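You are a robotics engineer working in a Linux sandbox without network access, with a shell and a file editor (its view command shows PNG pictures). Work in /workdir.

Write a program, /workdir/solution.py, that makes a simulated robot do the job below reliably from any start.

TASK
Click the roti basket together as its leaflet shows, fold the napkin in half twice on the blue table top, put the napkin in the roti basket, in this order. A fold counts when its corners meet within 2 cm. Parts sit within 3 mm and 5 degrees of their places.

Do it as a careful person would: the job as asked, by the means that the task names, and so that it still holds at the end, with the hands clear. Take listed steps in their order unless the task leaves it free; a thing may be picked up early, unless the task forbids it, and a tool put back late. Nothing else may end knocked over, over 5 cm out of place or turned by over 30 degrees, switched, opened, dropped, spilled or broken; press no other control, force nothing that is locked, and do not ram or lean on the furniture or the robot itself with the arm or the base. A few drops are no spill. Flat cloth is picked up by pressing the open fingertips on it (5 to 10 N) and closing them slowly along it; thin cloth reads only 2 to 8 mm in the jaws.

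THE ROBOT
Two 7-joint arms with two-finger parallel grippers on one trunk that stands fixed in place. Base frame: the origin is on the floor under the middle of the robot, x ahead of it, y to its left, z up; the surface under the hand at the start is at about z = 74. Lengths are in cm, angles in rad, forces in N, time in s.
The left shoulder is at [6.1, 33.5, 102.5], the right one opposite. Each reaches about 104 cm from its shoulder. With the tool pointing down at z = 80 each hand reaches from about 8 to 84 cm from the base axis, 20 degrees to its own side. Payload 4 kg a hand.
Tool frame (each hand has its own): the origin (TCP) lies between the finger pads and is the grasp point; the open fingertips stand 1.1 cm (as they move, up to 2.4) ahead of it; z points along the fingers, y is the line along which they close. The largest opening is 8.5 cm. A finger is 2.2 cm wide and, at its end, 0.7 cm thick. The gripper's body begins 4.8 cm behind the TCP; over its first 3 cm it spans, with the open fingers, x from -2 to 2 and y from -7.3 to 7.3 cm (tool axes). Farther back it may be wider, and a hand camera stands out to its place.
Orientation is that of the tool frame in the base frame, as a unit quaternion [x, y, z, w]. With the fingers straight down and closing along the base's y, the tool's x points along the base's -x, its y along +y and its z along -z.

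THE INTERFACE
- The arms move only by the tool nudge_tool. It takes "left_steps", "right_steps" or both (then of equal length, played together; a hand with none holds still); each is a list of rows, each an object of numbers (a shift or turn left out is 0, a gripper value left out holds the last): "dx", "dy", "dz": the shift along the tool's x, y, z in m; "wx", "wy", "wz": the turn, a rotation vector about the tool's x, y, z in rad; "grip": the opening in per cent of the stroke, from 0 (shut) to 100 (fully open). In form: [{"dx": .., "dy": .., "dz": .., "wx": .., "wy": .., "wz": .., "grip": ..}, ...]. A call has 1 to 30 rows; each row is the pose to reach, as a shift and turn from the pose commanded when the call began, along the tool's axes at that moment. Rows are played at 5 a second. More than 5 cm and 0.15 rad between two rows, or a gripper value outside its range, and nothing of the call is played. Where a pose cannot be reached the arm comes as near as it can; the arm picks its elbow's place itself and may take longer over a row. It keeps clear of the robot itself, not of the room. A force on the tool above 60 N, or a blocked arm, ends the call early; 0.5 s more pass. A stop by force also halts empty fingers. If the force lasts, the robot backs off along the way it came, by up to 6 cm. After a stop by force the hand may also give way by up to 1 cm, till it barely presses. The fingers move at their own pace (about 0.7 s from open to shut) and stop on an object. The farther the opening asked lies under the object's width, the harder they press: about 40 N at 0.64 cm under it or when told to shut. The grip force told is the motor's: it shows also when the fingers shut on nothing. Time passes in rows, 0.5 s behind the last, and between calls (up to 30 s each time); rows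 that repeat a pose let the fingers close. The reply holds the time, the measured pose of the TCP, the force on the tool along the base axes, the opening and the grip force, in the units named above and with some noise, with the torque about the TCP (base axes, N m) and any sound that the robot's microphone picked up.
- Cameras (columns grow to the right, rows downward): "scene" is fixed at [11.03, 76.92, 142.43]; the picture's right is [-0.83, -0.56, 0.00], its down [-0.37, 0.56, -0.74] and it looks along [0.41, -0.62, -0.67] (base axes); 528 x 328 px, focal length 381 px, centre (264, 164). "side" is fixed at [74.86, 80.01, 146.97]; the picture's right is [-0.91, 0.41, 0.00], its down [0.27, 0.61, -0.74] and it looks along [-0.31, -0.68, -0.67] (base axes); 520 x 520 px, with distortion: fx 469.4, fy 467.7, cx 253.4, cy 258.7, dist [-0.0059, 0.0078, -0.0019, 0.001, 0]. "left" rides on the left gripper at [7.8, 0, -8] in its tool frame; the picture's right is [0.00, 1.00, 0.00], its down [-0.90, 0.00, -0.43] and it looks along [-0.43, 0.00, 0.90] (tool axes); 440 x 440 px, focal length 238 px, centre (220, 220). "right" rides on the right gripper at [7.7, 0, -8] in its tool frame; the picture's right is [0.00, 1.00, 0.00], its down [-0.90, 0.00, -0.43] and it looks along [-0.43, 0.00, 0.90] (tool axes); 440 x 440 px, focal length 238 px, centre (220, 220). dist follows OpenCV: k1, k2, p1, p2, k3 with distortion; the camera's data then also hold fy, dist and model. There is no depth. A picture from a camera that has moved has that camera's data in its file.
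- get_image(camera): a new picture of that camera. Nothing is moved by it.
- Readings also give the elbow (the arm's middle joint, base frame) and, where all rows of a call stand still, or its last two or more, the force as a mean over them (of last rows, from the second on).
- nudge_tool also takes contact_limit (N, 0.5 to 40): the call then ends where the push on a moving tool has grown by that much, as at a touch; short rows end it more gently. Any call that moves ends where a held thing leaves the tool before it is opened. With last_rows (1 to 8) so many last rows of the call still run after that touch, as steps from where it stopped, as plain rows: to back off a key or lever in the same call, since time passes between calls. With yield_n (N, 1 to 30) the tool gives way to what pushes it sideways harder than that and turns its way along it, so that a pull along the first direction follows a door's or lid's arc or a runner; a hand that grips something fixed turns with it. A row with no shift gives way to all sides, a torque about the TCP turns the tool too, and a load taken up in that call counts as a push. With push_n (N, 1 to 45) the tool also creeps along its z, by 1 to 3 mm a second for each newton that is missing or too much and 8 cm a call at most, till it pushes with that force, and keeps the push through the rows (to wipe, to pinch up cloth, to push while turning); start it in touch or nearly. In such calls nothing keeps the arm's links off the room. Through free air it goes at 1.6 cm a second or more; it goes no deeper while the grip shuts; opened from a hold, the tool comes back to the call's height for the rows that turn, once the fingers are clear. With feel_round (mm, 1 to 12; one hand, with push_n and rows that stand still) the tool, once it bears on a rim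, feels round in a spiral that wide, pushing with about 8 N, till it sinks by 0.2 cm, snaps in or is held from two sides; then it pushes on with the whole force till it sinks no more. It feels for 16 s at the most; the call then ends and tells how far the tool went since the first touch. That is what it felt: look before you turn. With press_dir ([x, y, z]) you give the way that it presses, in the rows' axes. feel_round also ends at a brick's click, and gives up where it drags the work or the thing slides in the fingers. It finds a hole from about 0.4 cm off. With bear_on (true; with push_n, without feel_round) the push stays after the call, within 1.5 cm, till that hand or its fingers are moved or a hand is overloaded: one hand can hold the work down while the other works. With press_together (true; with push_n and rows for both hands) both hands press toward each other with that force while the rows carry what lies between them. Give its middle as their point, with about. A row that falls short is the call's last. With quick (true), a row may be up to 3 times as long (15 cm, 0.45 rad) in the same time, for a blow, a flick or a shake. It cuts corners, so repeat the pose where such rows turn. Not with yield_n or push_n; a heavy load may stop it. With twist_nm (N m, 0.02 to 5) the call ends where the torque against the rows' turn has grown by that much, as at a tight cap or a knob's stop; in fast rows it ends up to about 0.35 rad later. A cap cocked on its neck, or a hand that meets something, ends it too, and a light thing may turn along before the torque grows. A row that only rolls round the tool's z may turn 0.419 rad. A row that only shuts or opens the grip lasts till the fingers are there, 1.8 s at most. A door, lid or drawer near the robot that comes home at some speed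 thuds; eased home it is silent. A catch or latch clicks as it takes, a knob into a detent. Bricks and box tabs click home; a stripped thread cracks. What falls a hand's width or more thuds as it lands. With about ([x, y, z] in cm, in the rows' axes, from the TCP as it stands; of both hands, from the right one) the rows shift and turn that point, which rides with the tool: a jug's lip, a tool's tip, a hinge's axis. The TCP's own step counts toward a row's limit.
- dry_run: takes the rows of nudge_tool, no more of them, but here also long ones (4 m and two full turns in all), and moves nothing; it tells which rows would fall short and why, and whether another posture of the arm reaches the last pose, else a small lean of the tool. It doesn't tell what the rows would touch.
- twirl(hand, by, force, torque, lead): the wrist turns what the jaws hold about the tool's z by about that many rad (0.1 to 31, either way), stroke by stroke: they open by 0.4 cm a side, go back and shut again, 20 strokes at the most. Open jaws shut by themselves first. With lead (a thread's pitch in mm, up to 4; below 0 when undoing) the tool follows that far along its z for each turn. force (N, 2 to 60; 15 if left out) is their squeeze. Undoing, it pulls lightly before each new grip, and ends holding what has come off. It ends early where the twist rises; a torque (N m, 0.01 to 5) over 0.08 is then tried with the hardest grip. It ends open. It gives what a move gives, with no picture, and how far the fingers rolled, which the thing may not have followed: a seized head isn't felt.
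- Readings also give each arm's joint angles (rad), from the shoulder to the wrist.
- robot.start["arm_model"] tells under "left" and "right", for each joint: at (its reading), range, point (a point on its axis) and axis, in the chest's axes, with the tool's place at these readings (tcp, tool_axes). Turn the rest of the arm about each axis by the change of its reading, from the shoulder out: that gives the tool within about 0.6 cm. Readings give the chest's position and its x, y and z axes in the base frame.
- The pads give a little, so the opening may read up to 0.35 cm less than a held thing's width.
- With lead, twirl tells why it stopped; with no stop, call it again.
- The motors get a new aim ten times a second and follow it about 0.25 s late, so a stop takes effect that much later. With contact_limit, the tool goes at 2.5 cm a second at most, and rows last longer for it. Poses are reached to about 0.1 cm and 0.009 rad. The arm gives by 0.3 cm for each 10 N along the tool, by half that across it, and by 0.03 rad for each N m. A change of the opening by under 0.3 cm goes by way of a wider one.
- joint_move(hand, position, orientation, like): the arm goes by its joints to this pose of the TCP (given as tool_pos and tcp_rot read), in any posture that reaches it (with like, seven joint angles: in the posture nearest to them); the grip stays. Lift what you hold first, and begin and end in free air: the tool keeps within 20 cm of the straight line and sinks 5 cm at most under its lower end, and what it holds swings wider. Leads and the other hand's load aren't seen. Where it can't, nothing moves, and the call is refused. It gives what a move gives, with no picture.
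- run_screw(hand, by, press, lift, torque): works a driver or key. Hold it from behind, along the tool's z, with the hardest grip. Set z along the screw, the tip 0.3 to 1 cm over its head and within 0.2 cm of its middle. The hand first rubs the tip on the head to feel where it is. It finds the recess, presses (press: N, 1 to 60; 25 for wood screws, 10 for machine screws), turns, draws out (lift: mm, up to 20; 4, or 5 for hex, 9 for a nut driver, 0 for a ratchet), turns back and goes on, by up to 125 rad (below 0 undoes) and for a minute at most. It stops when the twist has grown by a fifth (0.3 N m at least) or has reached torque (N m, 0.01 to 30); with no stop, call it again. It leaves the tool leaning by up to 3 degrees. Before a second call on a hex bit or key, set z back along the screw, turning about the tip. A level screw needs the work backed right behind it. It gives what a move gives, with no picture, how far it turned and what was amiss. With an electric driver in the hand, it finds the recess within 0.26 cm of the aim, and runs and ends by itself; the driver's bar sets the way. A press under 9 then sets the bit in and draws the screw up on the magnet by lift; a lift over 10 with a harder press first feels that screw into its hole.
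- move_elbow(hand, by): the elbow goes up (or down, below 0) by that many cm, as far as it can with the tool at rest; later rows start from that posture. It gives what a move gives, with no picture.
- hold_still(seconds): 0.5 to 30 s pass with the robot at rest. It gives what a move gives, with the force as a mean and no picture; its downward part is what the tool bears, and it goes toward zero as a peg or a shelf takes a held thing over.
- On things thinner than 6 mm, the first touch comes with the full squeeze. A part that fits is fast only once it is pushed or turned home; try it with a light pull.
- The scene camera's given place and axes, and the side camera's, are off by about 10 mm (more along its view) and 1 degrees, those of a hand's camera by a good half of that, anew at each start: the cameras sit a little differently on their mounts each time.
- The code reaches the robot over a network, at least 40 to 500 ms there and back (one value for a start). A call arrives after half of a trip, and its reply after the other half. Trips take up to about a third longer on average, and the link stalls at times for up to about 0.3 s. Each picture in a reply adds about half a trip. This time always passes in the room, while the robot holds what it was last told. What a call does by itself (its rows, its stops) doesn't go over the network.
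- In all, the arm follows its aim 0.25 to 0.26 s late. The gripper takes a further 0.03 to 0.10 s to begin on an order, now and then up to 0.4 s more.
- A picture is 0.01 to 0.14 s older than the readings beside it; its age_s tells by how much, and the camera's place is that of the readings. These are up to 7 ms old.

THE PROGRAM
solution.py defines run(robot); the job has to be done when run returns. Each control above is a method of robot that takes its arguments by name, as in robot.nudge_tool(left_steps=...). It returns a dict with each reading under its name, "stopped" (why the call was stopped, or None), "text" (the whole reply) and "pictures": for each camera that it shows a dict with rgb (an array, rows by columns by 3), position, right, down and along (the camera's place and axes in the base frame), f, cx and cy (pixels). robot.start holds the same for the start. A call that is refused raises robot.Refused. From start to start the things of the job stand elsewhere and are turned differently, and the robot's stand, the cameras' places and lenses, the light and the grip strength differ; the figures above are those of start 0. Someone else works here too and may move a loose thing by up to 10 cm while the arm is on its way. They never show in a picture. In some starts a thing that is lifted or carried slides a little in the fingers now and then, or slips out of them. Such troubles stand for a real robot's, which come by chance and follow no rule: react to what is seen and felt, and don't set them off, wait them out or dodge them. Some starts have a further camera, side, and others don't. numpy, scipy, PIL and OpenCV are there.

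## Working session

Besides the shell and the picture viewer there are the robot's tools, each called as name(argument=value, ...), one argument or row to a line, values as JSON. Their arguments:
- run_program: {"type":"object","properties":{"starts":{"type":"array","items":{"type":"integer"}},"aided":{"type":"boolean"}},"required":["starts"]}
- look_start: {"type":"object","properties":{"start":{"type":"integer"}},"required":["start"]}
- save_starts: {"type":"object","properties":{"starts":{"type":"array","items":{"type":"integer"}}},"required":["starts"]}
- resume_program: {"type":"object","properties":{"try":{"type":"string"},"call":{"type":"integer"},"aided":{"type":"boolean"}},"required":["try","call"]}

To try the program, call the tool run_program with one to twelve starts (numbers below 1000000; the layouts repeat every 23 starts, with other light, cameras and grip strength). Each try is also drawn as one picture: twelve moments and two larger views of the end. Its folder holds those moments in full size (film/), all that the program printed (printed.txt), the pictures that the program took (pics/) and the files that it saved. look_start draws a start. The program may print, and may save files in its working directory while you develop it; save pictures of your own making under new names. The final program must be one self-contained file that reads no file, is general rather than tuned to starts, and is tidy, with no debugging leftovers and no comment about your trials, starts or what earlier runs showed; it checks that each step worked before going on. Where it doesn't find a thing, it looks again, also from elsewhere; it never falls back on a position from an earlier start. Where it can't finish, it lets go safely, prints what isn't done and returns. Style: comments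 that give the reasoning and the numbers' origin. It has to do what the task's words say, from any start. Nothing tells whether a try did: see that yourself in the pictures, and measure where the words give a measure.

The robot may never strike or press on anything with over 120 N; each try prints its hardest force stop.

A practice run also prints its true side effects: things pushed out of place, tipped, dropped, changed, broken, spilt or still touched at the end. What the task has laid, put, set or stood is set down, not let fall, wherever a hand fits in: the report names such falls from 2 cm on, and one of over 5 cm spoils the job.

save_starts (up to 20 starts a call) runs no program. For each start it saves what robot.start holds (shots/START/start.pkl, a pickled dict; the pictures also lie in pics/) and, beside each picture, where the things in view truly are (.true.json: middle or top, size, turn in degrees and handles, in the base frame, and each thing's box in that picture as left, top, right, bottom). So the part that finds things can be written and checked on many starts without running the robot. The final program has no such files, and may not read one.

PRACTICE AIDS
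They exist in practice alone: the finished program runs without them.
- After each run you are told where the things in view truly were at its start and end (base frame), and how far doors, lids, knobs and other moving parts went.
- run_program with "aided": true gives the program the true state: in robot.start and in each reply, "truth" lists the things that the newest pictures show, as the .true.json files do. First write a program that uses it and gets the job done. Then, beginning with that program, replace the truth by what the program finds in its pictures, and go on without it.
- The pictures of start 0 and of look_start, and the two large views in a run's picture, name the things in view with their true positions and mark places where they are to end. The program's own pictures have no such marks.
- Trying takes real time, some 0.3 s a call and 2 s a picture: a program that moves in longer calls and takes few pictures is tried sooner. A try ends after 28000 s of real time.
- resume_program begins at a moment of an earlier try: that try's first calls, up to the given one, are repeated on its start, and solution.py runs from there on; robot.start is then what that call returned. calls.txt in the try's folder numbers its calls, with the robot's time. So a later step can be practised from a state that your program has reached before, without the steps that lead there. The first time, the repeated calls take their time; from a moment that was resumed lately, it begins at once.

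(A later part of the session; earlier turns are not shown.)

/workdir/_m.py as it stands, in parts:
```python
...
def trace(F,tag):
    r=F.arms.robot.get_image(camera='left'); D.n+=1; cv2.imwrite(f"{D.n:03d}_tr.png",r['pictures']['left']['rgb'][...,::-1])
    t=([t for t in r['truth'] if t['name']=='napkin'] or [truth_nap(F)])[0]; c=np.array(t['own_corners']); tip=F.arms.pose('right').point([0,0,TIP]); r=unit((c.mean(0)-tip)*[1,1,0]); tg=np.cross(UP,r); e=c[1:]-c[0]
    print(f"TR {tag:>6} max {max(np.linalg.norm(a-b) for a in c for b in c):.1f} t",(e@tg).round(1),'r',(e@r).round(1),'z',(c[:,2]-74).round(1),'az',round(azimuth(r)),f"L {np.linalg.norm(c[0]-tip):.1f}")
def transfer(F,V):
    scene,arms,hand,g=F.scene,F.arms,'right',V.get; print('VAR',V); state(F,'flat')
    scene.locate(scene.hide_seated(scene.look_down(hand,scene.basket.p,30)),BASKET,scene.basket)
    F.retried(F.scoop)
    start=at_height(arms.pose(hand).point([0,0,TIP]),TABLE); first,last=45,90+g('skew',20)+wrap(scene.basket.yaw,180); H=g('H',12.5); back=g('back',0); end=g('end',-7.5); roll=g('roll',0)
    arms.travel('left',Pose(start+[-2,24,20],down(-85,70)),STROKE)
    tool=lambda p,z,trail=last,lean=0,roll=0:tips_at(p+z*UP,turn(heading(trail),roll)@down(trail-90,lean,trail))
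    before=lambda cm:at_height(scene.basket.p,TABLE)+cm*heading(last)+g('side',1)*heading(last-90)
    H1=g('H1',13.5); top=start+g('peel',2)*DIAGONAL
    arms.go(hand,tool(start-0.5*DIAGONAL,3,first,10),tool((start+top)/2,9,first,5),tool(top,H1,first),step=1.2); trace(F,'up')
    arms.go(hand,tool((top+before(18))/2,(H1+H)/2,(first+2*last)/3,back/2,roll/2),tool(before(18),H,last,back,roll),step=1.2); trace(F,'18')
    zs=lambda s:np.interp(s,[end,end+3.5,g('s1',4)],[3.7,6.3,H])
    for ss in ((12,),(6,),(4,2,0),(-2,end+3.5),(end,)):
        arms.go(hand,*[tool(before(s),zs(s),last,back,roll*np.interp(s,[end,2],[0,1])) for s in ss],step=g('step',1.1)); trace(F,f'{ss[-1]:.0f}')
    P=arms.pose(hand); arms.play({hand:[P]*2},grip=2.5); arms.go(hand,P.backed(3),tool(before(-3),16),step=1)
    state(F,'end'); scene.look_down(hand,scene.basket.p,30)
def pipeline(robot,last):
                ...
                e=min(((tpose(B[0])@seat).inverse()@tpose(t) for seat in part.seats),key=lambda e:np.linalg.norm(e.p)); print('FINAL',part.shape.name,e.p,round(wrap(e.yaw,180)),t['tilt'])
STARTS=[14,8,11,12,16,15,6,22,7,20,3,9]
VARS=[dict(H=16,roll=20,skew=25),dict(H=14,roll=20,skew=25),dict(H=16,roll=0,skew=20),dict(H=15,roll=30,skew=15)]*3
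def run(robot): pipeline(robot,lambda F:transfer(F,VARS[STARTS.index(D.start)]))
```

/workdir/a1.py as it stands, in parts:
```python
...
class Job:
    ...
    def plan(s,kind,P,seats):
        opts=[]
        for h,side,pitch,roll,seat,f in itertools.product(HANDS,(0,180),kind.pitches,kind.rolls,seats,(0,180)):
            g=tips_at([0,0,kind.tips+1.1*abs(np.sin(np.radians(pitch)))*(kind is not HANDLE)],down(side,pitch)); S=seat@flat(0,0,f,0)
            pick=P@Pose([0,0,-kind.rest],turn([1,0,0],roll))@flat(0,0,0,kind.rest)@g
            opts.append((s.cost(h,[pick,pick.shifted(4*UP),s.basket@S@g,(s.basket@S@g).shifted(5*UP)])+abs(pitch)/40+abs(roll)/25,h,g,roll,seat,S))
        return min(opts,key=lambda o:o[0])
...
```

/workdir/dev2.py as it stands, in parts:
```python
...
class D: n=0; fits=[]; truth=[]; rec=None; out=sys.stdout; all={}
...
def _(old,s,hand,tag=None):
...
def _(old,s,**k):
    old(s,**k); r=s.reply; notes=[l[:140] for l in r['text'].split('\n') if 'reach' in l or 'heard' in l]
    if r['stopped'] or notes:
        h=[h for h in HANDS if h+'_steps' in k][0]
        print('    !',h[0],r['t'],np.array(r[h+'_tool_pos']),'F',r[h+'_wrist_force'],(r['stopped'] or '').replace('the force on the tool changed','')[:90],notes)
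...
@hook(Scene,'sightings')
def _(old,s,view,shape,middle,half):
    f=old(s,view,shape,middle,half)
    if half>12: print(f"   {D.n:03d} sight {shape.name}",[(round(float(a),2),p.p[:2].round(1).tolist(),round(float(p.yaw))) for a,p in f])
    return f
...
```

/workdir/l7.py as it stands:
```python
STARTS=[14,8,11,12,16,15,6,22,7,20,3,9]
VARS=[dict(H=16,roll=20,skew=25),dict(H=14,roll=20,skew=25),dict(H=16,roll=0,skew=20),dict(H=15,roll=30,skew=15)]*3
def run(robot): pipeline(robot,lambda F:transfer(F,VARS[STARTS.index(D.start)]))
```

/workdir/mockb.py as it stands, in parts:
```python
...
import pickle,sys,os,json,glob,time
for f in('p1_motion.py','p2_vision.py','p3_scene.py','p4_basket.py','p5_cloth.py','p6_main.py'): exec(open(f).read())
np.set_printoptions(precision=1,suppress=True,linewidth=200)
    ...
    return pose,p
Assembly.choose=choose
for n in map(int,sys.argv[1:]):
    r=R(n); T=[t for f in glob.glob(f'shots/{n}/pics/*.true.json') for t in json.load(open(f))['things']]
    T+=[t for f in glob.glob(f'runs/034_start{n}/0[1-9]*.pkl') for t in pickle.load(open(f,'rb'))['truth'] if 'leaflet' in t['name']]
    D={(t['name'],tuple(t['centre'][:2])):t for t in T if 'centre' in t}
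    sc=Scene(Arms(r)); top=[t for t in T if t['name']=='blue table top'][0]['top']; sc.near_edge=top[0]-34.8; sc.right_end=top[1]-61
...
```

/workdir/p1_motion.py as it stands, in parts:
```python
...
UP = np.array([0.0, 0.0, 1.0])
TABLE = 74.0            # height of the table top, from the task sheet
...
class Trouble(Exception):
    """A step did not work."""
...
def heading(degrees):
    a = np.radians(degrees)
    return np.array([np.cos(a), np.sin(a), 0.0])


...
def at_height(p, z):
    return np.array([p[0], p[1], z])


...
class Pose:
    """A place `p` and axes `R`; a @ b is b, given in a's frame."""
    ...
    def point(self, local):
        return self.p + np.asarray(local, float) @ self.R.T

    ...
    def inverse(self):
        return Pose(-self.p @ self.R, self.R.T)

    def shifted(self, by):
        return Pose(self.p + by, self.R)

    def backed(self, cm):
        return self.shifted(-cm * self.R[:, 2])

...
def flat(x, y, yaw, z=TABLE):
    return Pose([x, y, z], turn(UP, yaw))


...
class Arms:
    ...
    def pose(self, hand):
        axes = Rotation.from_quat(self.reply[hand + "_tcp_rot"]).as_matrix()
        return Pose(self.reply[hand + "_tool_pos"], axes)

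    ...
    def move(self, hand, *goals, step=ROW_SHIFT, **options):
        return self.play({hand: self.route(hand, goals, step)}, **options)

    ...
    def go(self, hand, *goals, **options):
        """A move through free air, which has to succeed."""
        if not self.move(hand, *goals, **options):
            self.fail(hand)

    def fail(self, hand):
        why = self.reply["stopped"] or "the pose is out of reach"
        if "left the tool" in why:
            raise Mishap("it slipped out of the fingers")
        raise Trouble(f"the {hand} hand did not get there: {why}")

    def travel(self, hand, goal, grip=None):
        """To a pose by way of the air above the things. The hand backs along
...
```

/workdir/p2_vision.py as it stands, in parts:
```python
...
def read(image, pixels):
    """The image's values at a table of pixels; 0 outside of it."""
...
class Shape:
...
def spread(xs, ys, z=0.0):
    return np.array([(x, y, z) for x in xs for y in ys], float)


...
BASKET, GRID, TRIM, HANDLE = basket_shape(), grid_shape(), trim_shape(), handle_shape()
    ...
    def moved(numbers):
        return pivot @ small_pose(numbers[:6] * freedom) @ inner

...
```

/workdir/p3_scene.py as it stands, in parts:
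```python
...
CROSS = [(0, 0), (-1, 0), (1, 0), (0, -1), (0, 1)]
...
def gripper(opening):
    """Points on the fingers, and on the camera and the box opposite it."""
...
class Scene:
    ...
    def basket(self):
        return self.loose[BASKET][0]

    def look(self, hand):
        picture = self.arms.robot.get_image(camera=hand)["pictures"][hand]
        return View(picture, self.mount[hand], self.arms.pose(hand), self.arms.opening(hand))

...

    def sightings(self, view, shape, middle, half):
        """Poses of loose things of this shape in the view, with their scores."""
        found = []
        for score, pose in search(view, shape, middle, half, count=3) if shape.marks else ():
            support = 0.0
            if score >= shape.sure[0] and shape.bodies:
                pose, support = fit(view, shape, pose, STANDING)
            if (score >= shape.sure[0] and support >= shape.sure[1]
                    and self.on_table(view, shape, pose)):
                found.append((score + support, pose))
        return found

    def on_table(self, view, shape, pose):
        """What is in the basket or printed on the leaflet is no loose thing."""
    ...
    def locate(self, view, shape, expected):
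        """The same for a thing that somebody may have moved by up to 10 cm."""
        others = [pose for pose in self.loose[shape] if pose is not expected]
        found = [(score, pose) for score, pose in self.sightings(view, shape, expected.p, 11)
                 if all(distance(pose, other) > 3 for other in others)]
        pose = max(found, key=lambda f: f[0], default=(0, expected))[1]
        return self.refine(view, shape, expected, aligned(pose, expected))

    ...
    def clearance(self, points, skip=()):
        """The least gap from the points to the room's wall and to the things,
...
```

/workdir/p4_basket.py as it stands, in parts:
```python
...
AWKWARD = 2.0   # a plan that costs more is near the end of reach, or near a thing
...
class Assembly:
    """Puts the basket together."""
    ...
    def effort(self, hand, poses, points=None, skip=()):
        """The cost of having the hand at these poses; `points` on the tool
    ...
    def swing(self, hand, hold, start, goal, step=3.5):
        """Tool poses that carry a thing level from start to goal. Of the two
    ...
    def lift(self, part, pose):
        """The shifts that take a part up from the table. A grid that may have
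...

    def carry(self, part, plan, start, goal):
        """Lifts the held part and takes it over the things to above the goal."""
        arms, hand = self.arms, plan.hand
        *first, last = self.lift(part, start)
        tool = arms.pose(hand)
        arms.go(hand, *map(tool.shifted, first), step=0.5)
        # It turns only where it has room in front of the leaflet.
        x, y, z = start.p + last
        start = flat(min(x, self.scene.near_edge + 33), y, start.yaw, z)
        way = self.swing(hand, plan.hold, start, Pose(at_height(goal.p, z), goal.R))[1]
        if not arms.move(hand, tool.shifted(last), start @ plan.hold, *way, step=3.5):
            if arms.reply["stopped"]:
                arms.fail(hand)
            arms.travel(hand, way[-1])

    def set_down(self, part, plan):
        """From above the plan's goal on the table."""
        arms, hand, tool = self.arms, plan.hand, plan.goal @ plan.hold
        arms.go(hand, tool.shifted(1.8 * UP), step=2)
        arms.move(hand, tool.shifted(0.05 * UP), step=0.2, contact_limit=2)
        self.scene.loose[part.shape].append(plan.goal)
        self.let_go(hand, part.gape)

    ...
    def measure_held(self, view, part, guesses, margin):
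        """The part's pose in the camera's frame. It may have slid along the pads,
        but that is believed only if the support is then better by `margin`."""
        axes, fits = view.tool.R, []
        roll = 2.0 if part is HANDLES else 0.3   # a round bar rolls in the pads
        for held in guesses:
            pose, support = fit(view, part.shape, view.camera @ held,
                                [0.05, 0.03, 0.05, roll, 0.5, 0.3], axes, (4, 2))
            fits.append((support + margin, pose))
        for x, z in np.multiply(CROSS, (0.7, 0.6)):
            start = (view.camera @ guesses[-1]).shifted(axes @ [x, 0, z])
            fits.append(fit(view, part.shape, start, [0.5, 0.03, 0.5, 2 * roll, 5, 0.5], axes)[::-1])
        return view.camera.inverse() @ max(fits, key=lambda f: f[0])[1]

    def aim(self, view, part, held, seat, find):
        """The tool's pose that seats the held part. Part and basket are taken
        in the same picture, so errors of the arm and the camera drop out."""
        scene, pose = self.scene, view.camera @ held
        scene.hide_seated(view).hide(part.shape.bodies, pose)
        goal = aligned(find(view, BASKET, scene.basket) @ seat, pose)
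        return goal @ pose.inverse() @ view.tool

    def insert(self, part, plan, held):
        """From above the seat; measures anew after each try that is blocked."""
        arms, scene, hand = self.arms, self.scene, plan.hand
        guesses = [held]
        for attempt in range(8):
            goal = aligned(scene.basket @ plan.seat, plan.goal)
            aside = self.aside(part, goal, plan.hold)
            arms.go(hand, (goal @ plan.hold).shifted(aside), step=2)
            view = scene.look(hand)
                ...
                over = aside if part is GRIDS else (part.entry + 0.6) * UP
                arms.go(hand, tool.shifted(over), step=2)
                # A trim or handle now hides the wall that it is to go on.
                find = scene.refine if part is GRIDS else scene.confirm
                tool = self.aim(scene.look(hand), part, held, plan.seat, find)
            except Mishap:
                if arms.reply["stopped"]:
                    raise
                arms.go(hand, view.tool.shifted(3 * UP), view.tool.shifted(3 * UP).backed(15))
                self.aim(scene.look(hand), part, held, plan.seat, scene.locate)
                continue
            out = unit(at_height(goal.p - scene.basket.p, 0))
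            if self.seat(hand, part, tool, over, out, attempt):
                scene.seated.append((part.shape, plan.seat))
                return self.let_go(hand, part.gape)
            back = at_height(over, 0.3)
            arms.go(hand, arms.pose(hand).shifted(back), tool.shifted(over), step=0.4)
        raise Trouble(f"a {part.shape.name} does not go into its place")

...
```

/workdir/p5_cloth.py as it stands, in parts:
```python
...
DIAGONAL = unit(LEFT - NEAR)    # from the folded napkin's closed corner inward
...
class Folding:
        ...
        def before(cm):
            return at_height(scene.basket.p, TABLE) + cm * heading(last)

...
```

View /workdir/tmp.png

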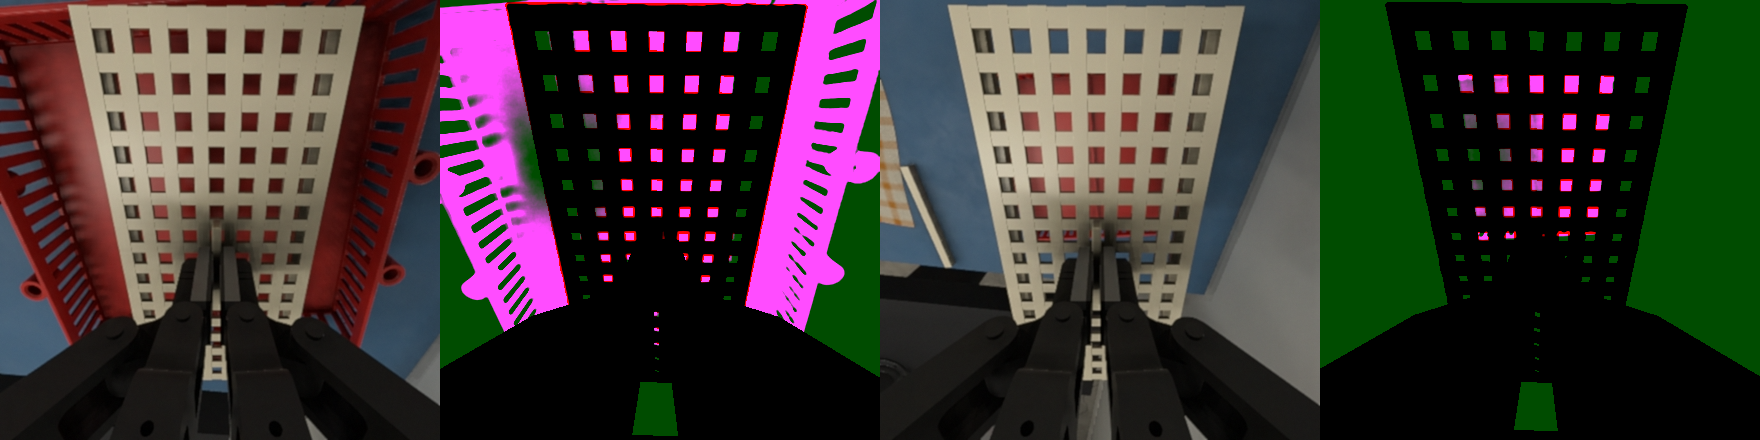

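```bash
cd /workdir; python - <<'E'
s=open('p4_basket.py').read()
s=s.replace('''                arms.go(hand, view.tool.shifted(3 * UP), view.tool.shifted(3 * UP).backed(15))
                self.aim(scene.look(hand), part, held, plan.seat, scene.locate)
                continue
''','''                self.find_basket(part, plan, held, view.tool)
                continue
''')
s=s.replace('''    def insert(self, part, plan, held):''','''    def find_basket(self, part, plan, held, tool):
        """Looks for a basket that has been moved, past the part in the hand.
        From far up a grid would hide all of it."""
        for up, side in ((1.5, 0), (5, 0), (5, 7), (5, -7), (14, 12), (14, -12)):
            goal = tool.shifted(up * UP + side * heading(tool.yaw + 90))
            if self.effort(plan.hand, [goal], gripper(part.width)) > AWKWARD and side:
                continue
            self.arms.move(plan.hand, Pose(at_height(self.arms.pose(plan.hand).p, goal.p[2]), goal.R), goal)
            if self.arms.reply["stopped"]:
                self.arms.fail(plan.hand)
            try:
                return self.aim(self.scene.look(plan.hand), part, held, plan.seat, self.scene.locate)
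            except Mishap:
                pass
        raise Trouble("the basket is not to be seen")

    def insert(self, part, plan, held):''')
s=s.replace('''        for x, z in np.multiply(CROSS, (0.7, 0.6)):''','''        for x, z in np.multiply(CROSS + [(-2, 0), (2, 0)], (0.7, 0.6)):''')
old=s[s.index('    def carry(self, part, plan, start, goal):'):s.index('    def set_down(')]
new='''    def lowered(self, part, hold, tools):
        """The same way, but only 2.5 cm over the table where nothing stands near,
        so that a part that slips does not fall far. The basket gets a wide berth,
        as it may have been moved."""
        scene, shape = self.scene, part.shape
        underside = spread(*(np.linspace(-half, half, 2 + int(half)) for half in shape.half), -shape.rest)
        points = np.vstack([gripper(part.width), hold.inverse().point(underside)])
        drop = (part.carry - shape.rest - TABLE - 2.5) * UP
        free = [scene.clearance(tool.shifted(-drop).point(points)) > 1.2 and np.linalg.norm(
            (tool.point(points) - scene.basket.p)[:, :2], axis=1).min() > 19 for tool in tools]
        return [tool.shifted(-drop * (0.5 * all(free[max(0, k - 1):k + 2]) + 0.5 * all(free[max(0, k - 2):k + 3])))
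                for k, tool in enumerate(tools)]

    def carry(self, part, plan, start, goal):
        """Lifts the held part and takes it over the things to above the goal."""
        arms, hand = self.arms, plan.hand
        *first, last = self.lift(part, start)
        tool = arms.pose(hand)
        arms.go(hand, *map(tool.shifted, first), step=0.5)
        # It turns only where it has room in front of the leaflet.
        x, y, z = start.p + last
        start = flat(min(x, self.scene.near_edge + 33), y, start.yaw, z)
        way = self.swing(hand, plan.hold, start, Pose(at_height(goal.p, z), goal.R))[1]
        way = self.lowered(part, plan.hold, [tool.shifted(last), start @ plan.hold, *way])
        if not arms.move(hand, *way):
            if arms.reply["stopped"]:
                arms.fail(hand)
            arms.travel(hand, way[-1])

'''
s=s.replace(old,new)
open('p4_basket.py','w').write(s)
s=open('p3_scene.py').read()
s=s.replace('''    def sightings(self, view, shape, middle, half):
        """Poses of loose things of this shape in the view, with their scores."""
        found = []''','''    def sightings(self, view, shape, middle, half, share=1.0):
        """Poses of loose things of this shape in the view, with their scores.
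        `share` of such a thing has to show."""
        found, least = [], share * shape.sure[0]''')
s=s.replace('''            if score >= shape.sure[0] and shape.bodies:''','''            if score >= least and shape.bodies:''')
s=s.replace('''            if (score >= shape.sure[0] and support >= shape.sure[1]
                    and self.on_table(view, shape, pose)):''','''            if score >= least and support >= shape.sure[1] and self.on_table(view, shape, pose):''')
s=s.replace('''        found = [(score, pose) for score, pose in self.sightings(view, shape, expected.p, 11)
                 if all(''','''        found = self.sightings(view, shape, expected.p, 11, 0.6 if shape is BASKET else 1)
        found = [(score, pose) for score, pose in found
                 if all(''')
open('p3_scene.py','w').write(s)
s=open('dev2.py').read()
s=s.replace('''def _(old,s,view,shape,middle,half):
    f=old(s,view,shape,middle,half)''','''def _(old,s,view,shape,middle,half,*a):
    f=old(s,view,shape,middle,half,*a)''')
open('dev2.py','w').write(s)
s=open('tr.py').read()
old=s[s.index("    H1=g('H1'"):s.index("    P=arms.pose(hand); arms.play")]
new='''    arms.go(hand,tool(start-DIAGONAL,2.5,first,10),tool((start+before(18))/2,min(8,H-1.5),(first+2*last)/3,5+back/2,roll/2),tool(before(18),min(H,12),last,back,roll),step=1.2); trace(F,'18')
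    zs=lambda s:np.interp(s,[end,end+3.5,g('s1',4),14,18],[3.7,6.3,H,H,min(H,12)])
    for ss in ((14,11),(6,),(4,2,0),(-2,end+3.5),(end,)):
        arms.go(hand,*[tool(before(s),zs(s),last,back,roll*np.interp(s,[end,2],[0,1])) for s in ss],step=g('step',1.1)); trace(F,f'{ss[-1]:.0f}')
'''
s=s.replace(old,new).replace("g('side',1)","g('side',-0.5)")
open('tr.py','w').write(s)
open('l7.py','w').write('''STARTS=[14,8,11,12,16,15,6,22,7,20,3,9]
VARS=[dict(H=9.5,skew=-25),dict(H=12.5,skew=-25),dict(H=11,skew=-35),dict(H=11,skew=-15)]*3
def run(robot): pipeline(robot,lambda F:transfer(F,VARS[STARTS.index(D.start)]))
''')
E
cat >> mockb.py <<'E'
E
python - <<'E'
import re
s=open('/workdir/mockb.py').read()
if 'LOW' not in s:
    s=s.replace("Assembly.choose=choose","Assembly.choose=choose\nlw=Assembly.lowered\ndef low(s,part,hold,tools):\n    w=lw(s,part,hold,tools); print('     LOW',np.array([(t@hold.inverse()).p[2]-74-part.shape.rest for t in w])); return w\nif os.environ.get('LOW'): Assembly.lowered=low")
open('/workdir/mockb.py','w').write(s)
E
LOW=1 python mockb.py 7 9 20 2>&1 | cut -c1-200; cat lab.py tr.py l7.py > _m.py; sh build.sh _m.py
```

```text
## 7 E 35.2 leaflet 1 F [ 56.3 -37. ]
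  grid   right cost  0.54 at [48.1 22.2]   30 lean x 10 y  6 cam   30->   5 to [ 56.4 -42.8  75.2]    5  0.1s
     LOW [2.5 2.5 2.5 2.5 2.5 2.5 2.5 2.5 2.5 2.5 4.7 7.  7.  7.  7.  7.  7.  7.  7.  7.  7. ]
  grid   left  cost  0.85 at [48.1 43.8]  131 lean x  0 y  0 cam  -49->  -0 to [49.2 18.  74.8]  180 STOP 1.5s
     LOW [2.5 2.5 2.5 2.5 2.5 2.5 2.5 2.5 2.5 2.5]
  grid   right cost  0.25 at [49.2 18. ]  180 lean x  0 y  0 cam   -0->   5 to [ 55.6 -32.8  75.2] -175  0.0s
     LOW [2.5 2.5 2.5 2.5 2.5 2.5 2.5 2.5 4.7 7.  7.  7.  7.  7.  7.  7.  7. ]
  trim   right cost  0.10 at [ 39.8 -30. ]  -91 lean x  0 y  0 cam  -91-> -85 to [ 45.9 -38.7  79. ]  -85  0.1s
     LOW [6.7 6.7 6.7 6.7 6.7 6.7]
  trim   right cost  1.39 at [ 87.3 -27.1]  -20 lean x 31 y -2 cam  -26->  90 to [ 71.2 -28.   75.3]   90 STOP 1.5s
     LOW [6.7 6.7 6.7 6.7 6.7 6.7 6.7 6.7 6.7 6.7 6.7 6.7 6.7 6.7 6.7 6.7 6.7 6.7]
  trim   right cost  0.02 at [ 71.2 -28. ]   90 lean x  0 y  0 cam   90->  95 to [ 66.1 -36.9  79. ]   95  0.0s
     LOW [6.7 6.7 6.7 6.7]
  handle right cost  2.17 at [68.  26.8]    0 lean x 15 y 34 cam   -9-> 121 to [ 47.9 -44.   82.1]  130  0.6s
      take [68.6 36.1 24.8] [69.5 45.3 31.4] {'basket': np.float64(28.0), 'leaflet': np.float64(10.3), 'handle': np.float64(3.8)} goal [  61.7   92.  -126.8] [  61.4   93.2 -127.5] leaf [(array([78. ,
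     LOW [2.5 2.5 2.5 2.5 2.5 2.5 2.5 2.5 2.5 2.5 5.9 9.2 9.2 9.2 9.2 9.2 9.2 9.2 9.2 9.2 9.2 9.2 9.2 9.2]
  handle left  cost  1.99 at [68.  33.8]    0 lean x 35 y 12 cam  -10-> -60 to [ 64.6 -30.   82.1]  -50  0.2s
     LOW [2.5 2.5 2.5 2.5 2.5 2.5 2.5 2.5 2.5 2.5 2.5 2.5 2.5 5.9 9.2 9.2 9.2 9.2 9.2 9.2]
   cloth []
## 9 E 40.2 leaflet 1 F [ 60.7 -39.4]
  grid   right cost  0.32 at [55.5 14.2]    0 lean x 12 y  0 cam    0->  21 to [ 63.8 -35.5  75.2]   21  0.1s
     LOW [2.5 2.5 2.5 2.5 2.5 2.5 2.5 2.5 4.7 7.  7.  7.  7.  7.  7.  7.  7. ]
  grid   left  cost  0.77 at [56.9 32.6]   57 lean x  0 y  0 cam   57->   0 to [54.2 14.  74.8]    0 STOP 2.0s
     LOW [2.5 2.5 2.5 2.5 2.5 2.5 2.5 2.5 2.5 2.5 2.5]
  grid   right cost  0.28 at [54.2 14. ]    0 lean x  0 y  0 cam    0->  21 to [ 67.4 -44.9  75.2]   21  0.0s
     LOW [2.5 2.5 2.5 2.5 2.5 2.5 2.5 2.5 4.7 7.  7.  7.  7.  7.  7.  7.  7.  7.  7.  7. ]
  trim   right cost  0.01 at [ 45.9 -37.3]  -79 lean x  0 y  0 cam  -79-> -69 to [ 56.1 -43.8  79. ]  -69  0.1s
     LOW [6.7 6.7 6.7 6.7 6.7 6.7]
  trim   right cost  2.20 at [ 81.3 -12.4]   81 lean x 21 y  7 cam   84->  90 to [ 44.2 -16.   75.3]   90 STOP 1.6s
      take [ 65.8  39.3 -69. ] [ 66.5  46.4 -68.7] {'basket': np.float64(5.8), 'leaflet': np.float64(4.4), 'handle': np.float64(24.1)} goal [ 40.6  25.4 -93.8] [ 41.1  27.2 -84.7] leaf [(array([ 87.6,
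     LOW [2.4 4.6 6.7 6.7 6.7 6.7 6.7 6.7 6.7 4.6 2.5]
  trim   right cost  0.78 at [ 44.2 -16. ]   90 lean x -0 y-10 cam   90-> 111 to [ 75.1 -36.6  79. ]  111  0.0s
     LOW [2.5 2.5 4.6 6.7 6.7 6.7 6.7 6.7 6.7 6.7 6.7 6.7 6.7]
  handle right cost  2.15 at [73.  21.8]    0 lean x 15 y 34 cam   -9-> -59 to [ 52.4 -46.4  82.1]  -50  0.8s
      take [69.9 41.7 19.7] [70.8 50.9 26.3] {'basket': np.float64(26.4), 'leaflet': np.float64(13.8), 'handle': np.float64(3.8)} goal [ 33.5  28.5 -81.4] [ 32.5  32.7 -75.2] leaf [(array([ 87.6, -13.
     LOW [2.5 2.5 2.5 2.5 2.5 2.5 2.5 2.5 5.9 9.2 9.2 9.2 9.2 9.2 9.2 9.2 9.2 9.2 9.2 9.2 9.2 9.2 9.2 9.2 9.2]
  handle right cost  4.48 at [73.  28.8]    0 lean x 35 y 20 cam  164-> 114 to [ 69.1 -32.4  82.1]  -50  0.2s
      take [  70.7   32.3 -113.2] [  71.4   41.8 -118.1] {'basket': np.float64(31.2), 'leaflet': np.float64(17.3), 'handle': np.float64(46.6)} goal [43.9 21.2 -2.4] [ 46.   20.3 -17.6] leaf [(array([ 
     LOW [2.5 2.5 2.5 2.5 2.5 2.5 2.5 2.5 2.5 2.5 2.5 2.5 5.9 9.2 9.2 9.2 9.2 9.2 9.2 9.2]
   cloth []
   STRAIN 1 (95, 'right') (np.float64(1.12), array([56.8, -4.5, 91. ]), array([ 40.8,   4.8, -73.5]))
## 20 E 25.200000000000003 leaflet 1 F [ 51.7 -29.4]
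  grid   right cost  0.52 at [38.9 26.3]   13 lean x  0 y  0 cam   13->   7 to [ 45.7 -31.4  75.2]    7  0.1s
     LOW [2.5 2.5 2.5 2.5 2.5 2.5 2.5 2.5 2.5 2.5 4.7 7.  7.  7.  7.  7.  7.  7.  7. ]
  grid   left  cost  0.94 at [37.8 41.6]   10 lean x  0 y  0 cam   10->   0 to [39.2 24.  74.8]    0 STOP 1.6s
     LOW [2.5 2.5 2.5 2.5 2.5 2.5 2.5 2.5]
  grid   right cost  0.24 at [39.2 24. ]    0 lean x  0 y  0 cam    0->   7 to [ 46.9 -41.4  75.2]    7  0.0s
     LOW [2.5 2.5 2.5 2.5 2.5 2.5 2.5 2.5 2.5 2.5 4.7 7.  7.  7.  7.  7.  7.  7.  7.  7.  7. ]
  trim   right cost  0.23 at [ 34.5 -16.3]   13 lean x  0 y  0 cam   13->  97 to [ 56.4 -35.2  79. ]   97  0.1s
     LOW [6.7 6.7 6.7 6.7 6.7 6.7 6.7 6.7 6.7 6.7 6.7 6.7 6.7 6.7 6.7]
  trim   right cost  0.04 at [ 71.  -29.8]   99 lean x  0 y  0 cam  -81-> -83 to [ 36.2 -37.6  79. ]   97  0.0s
     LOW [6.7 6.7 6.7 6.7 6.7 6.7 6.7 6.7 6.7 6.7]
  handle left  cost  1.30 at [58.  31.8]    0 lean x 25 y 14 cam   -7-> -57 to [ 60.1 -22.4  82.1]  -50  0.9s
     LOW [2.5 2.5 2.5 2.5 2.5 2.5 2.5 2.5 2.5 2.5 5.9 9.2 9.2 9.2 9.2 9.2 9.2 9.2]
  handle left  cost  1.71 at [58.  38.8]    0 lean x 25 y-23 cam   11-> -39 to [ 43.4 -36.4  82.1]  -50  0.3s
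     LOW [2.5 2.5 2.5 2.5 2.5 2.5 2.5 2.5 2.5 2.5 2.5 2.5 2.5 2.5 5.9 9.2 9.2 9.2 9.2 9.2 9.2 9.2 9.2 9.2 9.2]
   cloth []
1878 solution.py
```

run_program(
  starts=[14,8,11,12,16,15,6,22,7,20,3,9],
  aided=true,
)

```text
start 14: the program ran to its end; ended at 475 s after 259 calls; force stops 0; side effects: none; picture: runs/049_start14/film.png
truly, at the start (base frame, cm): roti basket middle [54.9, -37.8, 76.2], turned -91.0 degrees; steam grid middle [49.6, 18.0, 74.8], turned -91.0 degrees; steam grid middle [44.6, 41.9, 74.8], turned 164.0 degrees; basket handle middle [68.0, 33.8, 77.2], turned -90.0 degrees; rim trim middle [40.0, -38.3, 74.6], turned 99.0 degrees; basket handle middle [68.0, 26.8, 77.2], turned -90.0 degrees; rim trim middle [76.6, -38.0, 74.6], turned 167.0 degrees; napkin middle [57.6, -2.8, 74.0], its own corners [[41.2, 12.2, 74.1], [42.6, -18.0, 74.1], [73.0, -17.3, 74.2], [71.6, 13.0, 74.1]], 100% lying open; blue table top top [70.0, -6.7, 74.0], turned -90.0 degrees; roti basket top [54.9, -37.8, 75.2], turned -91.0 degrees
truly, at the end (base frame, cm): roti basket middle [55.8, -34.8, 76.2], turned -140.0 degrees; steam grid middle [51.9, -38.2, 75.2], turned -140.0 degrees; steam grid middle [59.7, -31.4, 75.2], turned 40.0 degrees; basket handle middle [47.5, -41.8, 80.0], turned -139.0 degrees; rim trim middle [62.4, -42.5, 78.3], turned 40.0 degrees; basket handle middle [64.2, -27.8, 80.0], turned -140.0 degrees; rim trim middle [49.3, -27.0, 78.3], turned 40.0 degrees; napkin middle [55.4, -36.8, 76.0], its own corners [[51.7, -27.1, 75.3], [50.8, -28.0, 75.7], [50.0, -28.2, 75.3], [51.4, -27.9, 75.4]], 26% lying open; blue table top top [70.0, -6.7, 74.0], turned -90.0 degrees; roti basket top [55.8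, -34.8, 75.2], turned -140.0 degrees

start 8: the program ran to its end; ended at 495 s after 274 calls; force stops 0; side effects: none; picture: runs/049_start8/film.png
truly, at the start (base frame, cm): roti basket middle [55.3, -37.9, 76.2], turned -90.0 degrees; steam grid middle [51.8, 19.1, 74.8], turned -90.0 degrees; steam grid middle [46.5, 36.4, 74.8], turned -9.0 degrees; basket handle middle [68.0, 33.7, 77.2], turned -90.0 degrees; rim trim middle [39.8, -34.9, 74.6], turned 95.0 degrees; basket handle middle [68.0, 26.8, 77.2], turned -90.0 degrees; rim trim middle [81.1, -35.7, 74.6], turned 75.0 degrees; napkin middle [56.2, -6.4, 74.0], its own corners [[39.5, 8.2, 74.1], [41.7, -22.0, 74.1], [72.0, -20.4, 74.2], [69.8, 9.8, 74.1]], 100% lying open; blue table top top [70.0, -6.7, 74.0], turned -90.0 degrees; roti basket top [55.3, -37.9, 75.2], turned -90.0 degrees; roti basket leaflet middle [87.4, -4.2, 87.3], turned -87.0 degrees
truly, at the end (base frame, cm): roti basket middle [56.7, -38.3, 76.2], turned -141.0 degrees; steam grid middle [52.7, -41.6, 75.2], turned -140.0 degrees; steam grid middle [60.5, -35.0, 75.2], turned -140.0 degrees; basket handle middle [65.1, -31.4, 80.0], turned -140.0 degrees; rim trim middle [63.1, -46.2, 78.3], turned 39.0 degrees; basket handle middle [48.3, -45.3, 80.0], turned 39.0 degrees; rim trim middle [50.2, -30.5, 78.3], turned 39.0 degrees; napkin middle [56.7, -40.5, 76.0], its own corners [[53.8, -30.8, 75.3], [52.8, -31.3, 75.8], [52.3, -31.4, 75.3], [53.5, -31.4, 75.4]], 26% lying open; blue table top top [70.0, -6.7, 74.0], turned -90.0 degrees; roti basket top [56.7, -38.3, 75.2], turned -141.0 degrees

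start 11: the program ran to its end; ended at 553 s after 255 calls; force stops 0; side effects: none; picture: runs/049_start11/film.png
truly, at the start (base frame, cm): roti basket middle [56.5, -42.2, 76.2], turned -90.0 degrees; steam grid middle [50.4, 16.7, 74.8], turned -67.0 degrees; steam grid middle [47.5, 33.9, 74.8], turned 103.0 degrees; basket handle middle [68.0, 23.8, 77.2], turned -90.0 degrees; rim trim middle [40.4, -42.8, 74.6], turned 113.0 degrees; basket handle middle [68.0, 16.8, 77.2], turned -90.0 degrees; rim trim middle [77.5, -39.5, 74.6], turned -149.0 degrees; napkin middle [57.1, -10.3, 74.0], its own corners [[40.1, 3.9, 74.1], [42.9, -26.2, 74.1], [73.1, -24.0, 74.2], [70.4, 6.2, 74.1]], 100% lying open; blue table top top [70.0, -16.7, 74.0], turned -90.0 degrees; roti basket top [56.5, -42.2, 75.2], turned -90.0 degrees; roti basket leaflet middle [89.7, -9.7, 87.3], turned -95.0 degrees
truly, at the end (base frame, cm): roti basket middle [56.2, -42.3, 76.2], turned -139.0 degrees; steam grid middle [52.3, -45.7, 75.2], turned -139.0 degrees; steam grid middle [60.0, -39.0, 75.2], turned 41.0 degrees; basket handle middle [47.9, -49.4, 80.0], turned -140.0 degrees; rim trim middle [49.6, -34.6, 78.3], turned 41.0 degrees; basket handle middle [64.5, -35.2, 80.0], turned -140.0 degrees; rim trim middle [62.8, -50.0, 78.3], turned -139.0 degrees; napkin middle [56.5, -43.8, 75.9], its own corners [[56.0, -32.9, 75.4], [55.3, -34.3, 76.0], [54.8, -34.0, 75.6], [55.2, -33.8, 75.6]], 27% lying open; blue table top top [70.0, -16.7, 74.0], turned -90.0 degrees; roti basket top [56.2, -42.3, 75.2], turned -139.0 degrees

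start 12: the program ran to its end; ended at 659 s after 378 calls; force stops 0; side effects: none; picture: runs/049_start12/film.png
truly, at the start (base frame, cm): roti basket middle [46.4, -38.0, 76.2], turned -88.0 degrees; steam grid middle [44.6, 21.8, 74.8], turned -89.0 degrees; steam grid middle [47.0, 40.4, 74.8], turned 30.0 degrees; basket handle middle [63.0, 28.8, 77.2], turned -90.0 degrees; rim trim middle [32.2, -18.4, 74.6], turned -92.0 degrees; basket handle middle [63.0, 21.8, 77.2], turned -90.0 degrees; rim trim middle [73.0, -46.6, 74.6], turned 46.0 degrees; napkin middle [52.6, -7.8, 74.0], its own corners [[36.3, 7.2, 74.1], [37.6, -23.0, 74.1], [68.0, -22.3, 74.2], [66.6, 8.0, 74.1]], 100% lying open; blue table top top [65.0, -11.7, 74.0], turned -90.0 degrees; roti basket top [46.4, -38.0, 75.2], turned -88.0 degrees; roti basket leaflet middle [83.7, -14.1, 87.3], turned -101.0 degrees
truly, at the end (base frame, cm): roti basket middle [49.6, -39.7, 76.2], turned -142.0 degrees; steam grid middle [46.4, -16.7, 74.9], turned -90.0 degrees; steam grid middle [47.0, 40.4, 74.8], turned 30.0 degrees; basket handle middle [41.0, -46.3, 80.0], turned 37.0 degrees; rim trim middle [64.4, -35.9, 74.6], turned -78.0 degrees; basket handle middle [58.3, -33.0, 80.0], turned -142.0 degrees; rim trim middle [73.0, -46.6, 74.6], turned 46.0 degrees; napkin middle [52.6, -7.8, 74.0], its own corners [[36.3, 7.2, 74.1], [37.6, -23.0, 74.1], [68.0, -22.3, 74.2], [66.6, 8.0, 74.1]], 100% lying open; blue table top top [65.0, -11.7, 74.0], turned -90.0 degrees; roti basket top [49.6, -39.7, 75.2], turned -142.0 degrees

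start 16: the program ran to its end; ended at 497 s after 274 calls; force stops 0; side effects: none; picture: runs/049_start16/film.png
truly, at the start (base frame, cm): roti basket middle [56.0, -35.2, 76.2], turned -90.0 degrees; steam grid middle [49.5, 22.1, 74.8], turned -84.0 degrees; steam grid middle [51.3, 41.0, 74.8], turned -135.0 degrees; basket handle middle [68.0, 33.8, 77.2], turned -90.0 degrees; rim trim middle [42.8, -43.3, 74.6], turned 87.0 degrees; basket handle middle [68.0, 26.8, 77.2], turned -90.0 degrees; rim trim middle [85.1, -36.2, 74.6], turned -23.0 degrees; napkin middle [54.3, -2.8, 74.0], its own corners [[40.0, 14.2, 74.1], [37.5, -15.9, 74.1], [67.6, -19.1, 74.2], [70.2, 11.0, 74.1]], 100% lying open; blue table top top [70.0, -6.7, 74.0], turned -90.0 degrees; roti basket top [56.0, -35.2, 75.2], turned -90.0 degrees
truly, at the end (base frame, cm): roti basket middle [56.3, -35.3, 76.2], turned -141.0 degrees; steam grid middle [60.3, -32.0, 75.2], turned -140.0 degrees; steam grid middle [52.4, -38.6, 75.2], turned -141.0 degrees; basket handle middle [64.8, -28.4, 80.0], turned -140.0 degrees; rim trim middle [49.9, -27.5, 78.3], turned 39.0 degrees; basket handle middle [47.9, -42.3, 80.0], turned 39.0 degrees; rim trim middle [62.8, -43.2, 78.3], turned -141.0 degrees; napkin middle [57.6, -36.8, 76.0], its own corners [[56.4, -26.2, 75.3], [55.3, -28.0, 75.9], [53.8, -27.2, 75.4], [55.9, -27.1, 75.7]], 27% lying open; blue table top top [70.0, -6.7, 74.0], turned -90.0 degrees; roti basket top [56.3, -35.3, 75.2], turned -141.0 degrees

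start 15: the program ran to its end; ended at 506 s after 267 calls; force stops 0; side effects: none; picture: runs/049_start15/film.png
truly, at the start (base frame, cm): roti basket middle [49.7, -37.9, 76.2], turned 80.0 degrees; steam grid middle [42.2, 23.5, 74.8], turned -92.0 degrees; steam grid middle [53.6, 42.8, 74.8], turned 76.0 degrees; basket handle middle [63.0, 33.8, 77.2], turned -90.0 degrees; rim trim middle [34.3, -39.1, 74.6], turned -83.0 degrees; basket handle middle [63.0, 26.8, 77.2], turned -90.0 degrees; rim trim middle [68.8, -33.6, 74.6], turned 103.0 degrees; napkin middle [52.8, -1.0, 74.0], its own corners [[36.4, 14.0, 74.1], [37.8, -16.2, 74.1], [68.2, -15.4, 74.2], [66.8, 14.8, 74.1]], 100% lying open; blue table top top [65.0, -6.7, 74.0], turned -90.0 degrees; roti basket top [49.7, -37.9, 75.2], turned 80.0 degrees
truly, at the end (base frame, cm): roti basket middle [53.0, -33.0, 76.2], turned 40.0 degrees; steam grid middle [49.2, -36.3, 75.2], turned -140.0 degrees; steam grid middle [57.0, -29.6, 75.2], turned 40.0 degrees; basket handle middle [61.4, -26.0, 80.0], turned -140.0 degrees; rim trim middle [59.5, -40.8, 78.3], turned -140.0 degrees; basket handle middle [44.7, -40.0, 80.0], turned 40.0 degrees; rim trim middle [46.5, -25.2, 78.3], turned 40.0 degrees; napkin middle [53.4, -34.9, 76.0], its own corners [[51.3, -24.8, 75.4], [51.1, -25.2, 75.8], [50.6, -25.2, 75.5], [50.8, -25.4, 75.5]], 25% lying open; blue table top top [65.0, -6.7, 74.0], turned -90.0 degrees; roti basket top [53.0, -33.0, 75.2], turned 40.0 degrees

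start 6: the program ran to its end; ended at 647 s after 290 calls; force stops 0; side effects: none; picture: runs/049_start6/film.png
truly, at the start (base frame, cm): roti basket middle [63.1, -21.2, 76.2], turned -89.0 degrees; steam grid middle [52.8, 29.9, 74.8], turned -79.0 degrees; steam grid middle [57.0, 48.5, 74.8], turned -105.0 degrees; basket handle middle [73.0, 43.7, 77.2], turned -90.0 degrees; rim trim middle [47.2, -29.8, 74.6], turned -109.0 degrees; basket handle middle [73.0, 36.8, 77.2], turned -90.0 degrees; rim trim middle [78.6, -22.8, 74.6], turned 103.0 degrees; napkin middle [66.8, 5.3, 74.0], its own corners [[50.6, 20.5, 74.1], [51.7, -9.7, 74.1], [82.0, -9.3, 74.2], [81.0, 20.9, 74.1]], 100% lying open; blue table top top [75.0, 3.3, 74.0], turned -90.0 degrees; roti basket top [63.1, -21.2, 75.2], turned -89.0 degrees
truly, at the end (base frame, cm): roti basket middle [58.7, -32.4, 76.2], turned -140.0 degrees; steam grid middle [54.9, -35.7, 75.2], turned -140.0 degrees; steam grid middle [62.4, -29.1, 75.2], turned 40.0 degrees; basket handle middle [50.4, -39.4, 80.0], turned -140.0 degrees; rim trim middle [52.2, -24.6, 78.3], turned -140.0 degrees; basket handle middle [67.1, -25.4, 80.0], turned -140.0 degrees; rim trim middle [65.2, -40.2, 78.3], turned 40.0 degrees; napkin middle [58.5, -34.5, 76.0], its own corners [[56.7, -24.2, 75.3], [56.9, -24.9, 75.8], [56.1, -24.6, 75.4], [56.2, -25.0, 75.4]], 26% lying open; blue table top top [75.0, 3.3, 74.0], turned -90.0 degrees; roti basket top [58.7, -32.4, 75.2], turned -140.0 degrees

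start 22: the program ran to its end; ended at 505 s after 272 calls; force stops 0; side effects: none; picture: runs/049_start22/film.png
truly, at the start (base frame, cm): roti basket middle [57.1, -36.4, 76.2], turned -94.0 degrees; steam grid middle [51.9, 24.3, 74.8], turned 79.0 degrees; steam grid middle [48.4, 40.1, 74.8], turned 75.0 degrees; basket handle middle [68.0, 33.7, 77.2], turned -90.0 degrees; rim trim middle [40.9, -34.6, 74.6], turned -104.0 degrees; basket handle middle [68.0, 26.8, 77.2], turned -90.0 degrees; rim trim middle [83.6, -35.8, 74.6], turned 53.0 degrees; napkin middle [57.6, -2.8, 74.0], its own corners [[41.3, 12.2, 74.1], [42.6, -18.1, 74.1], [73.0, -17.3, 74.2], [71.6, 12.9, 74.1]], 100% lying open; blue table top top [70.0, -6.7, 74.0], turned -90.0 degrees; roti basket top [57.1, -36.4, 75.2], turned -94.0 degrees; roti basket leaflet middle [91.2, -1.8, 87.3], turned -87.0 degrees
truly, at the end (base frame, cm): roti basket middle [55.7, -35.2, 76.2], turned -140.0 degrees; steam grid middle [51.7, -38.3, 75.2], turned 40.0 degrees; steam grid middle [59.5, -31.8, 75.2], turned 40.0 degrees; basket handle middle [64.1, -28.3, 80.0], turned -140.0 degrees; rim trim middle [49.2, -27.4, 78.3], turned -140.0 degrees; basket handle middle [47.3, -42.2, 80.0], turned 40.0 degrees; rim trim middle [62.2, -43.0, 78.3], turned 40.0 degrees; napkin middle [55.8, -37.3, 76.1], its own corners [[50.3, -28.4, 75.3], [50.3, -29.2, 75.7], [49.5, -29.9, 75.4], [50.3, -29.0, 75.4]], 25% lying open; blue table top top [70.0, -6.7, 74.0], turned -90.0 degrees; roti basket top [55.7, -35.2, 75.2], turned -140.0 degrees

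start 7: the program ran to its end; ended at 551 s after 283 calls; force stops 0; side effects: none; picture: runs/049_start7/film.png
truly, at the start (base frame, cm): roti basket middle [56.0, -37.8, 76.2], turned -85.0 degrees; steam grid middle [48.1, 22.2, 74.8], turned -60.0 degrees; steam grid middle [48.1, 43.8, 74.8], turned 41.0 degrees; basket handle middle [68.0, 33.8, 77.2], turned -90.0 degrees; rim trim middle [39.8, -30.0, 74.6], turned -91.0 degrees; basket handle middle [68.0, 26.8, 77.2], turned -90.0 degrees; rim trim middle [87.3, -27.1, 74.6], turned -20.0 degrees; napkin middle [54.3, -5.6, 74.0], its own corners [[39.2, 10.7, 74.1], [38.1, -19.5, 74.1], [68.4, -21.2, 74.2], [69.5, 9.0, 74.1]], 100% lying open; blue table top top [70.0, -6.7, 74.0], turned -90.0 degrees; roti basket top [56.0, -37.8, 75.2], turned -85.0 degrees
truly, at the end (base frame, cm): roti basket middle [55.8, -37.2, 76.2], turned -140.0 degrees; steam grid middle [52.1, -40.1, 75.4], turned -140.0 degrees; steam grid middle [48.1, 43.8, 74.8], turned 41.0 degrees; basket handle middle [64.2, -30.3, 80.0], turned -140.0 degrees; rim trim middle [49.3, -29.5, 78.3], turned -140.0 degrees; basket handle middle [47.5, -44.2, 80.0], turned 40.0 degrees; rim trim middle [62.4, -45.0, 78.4], turned -140.0 degrees; napkin middle [55.9, -38.9, 75.9], its own corners [[52.0, -29.4, 74.5], [52.0, -29.9, 75.6], [51.3, -30.0, 75.5], [52.0, -30.0, 75.3]], 26% lying open; blue table top top [70.0, -6.7, 74.0], turned -90.0 degrees; roti basket top [55.8, -37.2, 75.2], turned -140.0 degrees

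start 20: the program ran to its end; ended at 483 s after 257 calls; force stops 0; side effects: none; picture: runs/049_start20/film.png
truly, at the start (base frame, cm): roti basket middle [46.3, -36.4, 76.2], turned -83.0 degrees; steam grid middle [38.9, 26.3, 74.8], turned -77.0 degrees; steam grid middle [37.8, 41.6, 74.8], turned -80.0 degrees; basket handle middle [58.0, 38.8, 77.2], turned -90.0 degrees; rim trim middle [34.5, -16.3, 74.6], turned 13.0 degrees; basket handle middle [58.0, 31.8, 77.2], turned -90.0 degrees; rim trim middle [71.0, -29.8, 74.6], turned 99.0 degrees; napkin middle [47.6, 2.2, 74.0], its own corners [[31.2, 17.2, 74.1], [32.6, -13.0, 74.1], [63.0, -12.3, 74.2], [61.6, 18.0, 74.1]], 100% lying open; blue table top top [60.0, -1.7, 74.0], turned -90.0 degrees; roti basket top [46.3, -36.4, 75.2], turned -83.0 degrees; roti basket leaflet middle [81.3, 2.7, 87.3], turned -86.0 degrees
truly, at the end (base frame, cm): roti basket middle [52.0, -29.7, 76.2], turned -140.0 degrees; steam grid middle [55.8, -26.4, 75.2], turned -140.0 degrees; steam grid middle [48.1, -33.0, 75.2], turned -140.0 degrees; basket handle middle [43.6, -36.7, 80.0], turned -140.0 degrees; rim trim middle [58.5, -37.5, 78.3], turned 40.0 degrees; basket handle middle [60.3, -22.7, 80.0], turned -141.0 degrees; rim trim middle [45.5, -21.9, 78.3], turned 40.0 degrees; napkin middle [51.8, -31.8, 76.0], its own corners [[48.7, -22.0, 75.3], [48.4, -22.3, 75.7], [47.2, -22.7, 75.3], [48.6, -22.7, 75.4]], 26% lying open; blue table top top [60.0, -1.7, 74.0], turned -90.0 degrees; roti basket top [52.0, -29.7, 75.2], turned -140.0 degrees

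start 3: the program ran to its end; ended at 666 s after 309 calls; force stops 0; side effects: none; picture: runs/049_start3/film.png
truly, at the start (base frame, cm): roti basket middle [63.3, -31.2, 76.2], turned -106.0 degrees; steam grid middle [55.1, 31.2, 74.8], turned 95.0 degrees; steam grid middle [50.6, 54.0, 74.8], turned 153.0 degrees; basket handle middle [73.0, 43.8, 77.2], turned -90.0 degrees; rim trim middle [45.1, -14.4, 74.6], turned -97.0 degrees; basket handle middle [73.0, 36.8, 77.2], turned -90.0 degrees; rim trim middle [82.1, -18.1, 74.6], turned -76.0 degrees; napkin middle [62.6, 7.2, 74.0], its own corners [[46.2, 22.2, 74.1], [47.6, -8.0, 74.1], [78.0, -7.3, 74.2], [76.6, 23.0, 74.1]], 100% lying open; blue table top top [75.0, 3.3, 74.0], turned -90.0 degrees; roti basket top [63.3, -31.2, 75.2], turned -106.0 degrees
truly, at the end (base frame, cm): roti basket middle [57.6, -31.6, 76.2], turned -140.0 degrees; steam grid middle [53.7, -34.9, 75.2], turned -140.0 degrees; steam grid middle [61.4, -28.3, 75.2], turned 40.0 degrees; basket handle middle [49.2, -38.6, 80.0], turned -140.0 degrees; rim trim middle [64.1, -39.4, 78.3], turned -140.0 degrees; basket handle middle [66.0, -24.6, 80.0], turned -141.0 degrees; rim trim middle [51.1, -23.8, 78.3], turned -140.0 degrees; napkin middle [57.2, -33.5, 76.0], its own corners [[55.6, -23.3, 75.3], [55.0, -23.9, 75.7], [54.9, -23.6, 75.4], [55.0, -24.0, 75.3]], 26% lying open; blue table top top [75.0, 3.3, 74.0], turned -90.0 degrees; roti basket top [57.6, -31.6, 75.2], turned -140.0 degrees

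start 9: the program ran to its end; ended at 489 s after 274 calls; force stops 0; side effects: none; picture: runs/049_start9/film.png
truly, at the start (base frame, cm): roti basket middle [65.6, -40.2, 76.2], turned -69.0 degrees; steam grid middle [55.5, 14.2, 74.8], turned -90.0 degrees; steam grid middle [56.9, 32.6, 74.8], turned -33.0 degrees; basket handle middle [73.0, 28.8, 77.2], turned -90.0 degrees; rim trim middle [45.9, -37.3, 74.6], turned -79.0 degrees; basket handle middle [73.0, 21.8, 77.2], turned -90.0 degrees; rim trim middle [81.3, -12.4, 74.6], turned 81.0 degrees; napkin middle [62.6, -7.8, 74.0], its own corners [[46.3, 7.2, 74.1], [47.6, -23.0, 74.1], [78.0, -22.3, 74.2], [76.6, 8.0, 74.1]], 100% lying open; blue table top top [75.0, -11.7, 74.0], turned -90.0 degrees; roti basket top [65.6, -40.2, 75.2], turned -69.0 degrees
truly, at the end (base frame, cm): roti basket middle [60.8, -40.1, 76.2], turned -140.0 degrees; steam grid middle [56.7, -43.3, 75.2], turned -139.0 degrees; steam grid middle [64.6, -36.6, 75.2], turned -139.0 degrees; basket handle middle [69.0, -33.0, 80.0], turned -140.0 degrees; rim trim middle [54.2, -32.4, 78.3], turned -139.0 degrees; basket handle middle [52.5, -47.1, 80.0], turned -140.0 degrees; rim trim middle [67.3, -47.8, 78.3], turned 41.0 degrees; napkin middle [61.4, -42.0, 75.9], its own corners [[57.3, -32.1, 75.3], [57.4, -33.4, 75.7], [56.9, -33.2, 75.5], [56.9, -33.0, 75.4]], 26% lying open; blue table top top [75.0, -11.7, 74.0], turned -90.0 degrees; roti basket top [60.8, -40.1, 75.2], turned -140.0 degrees
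```

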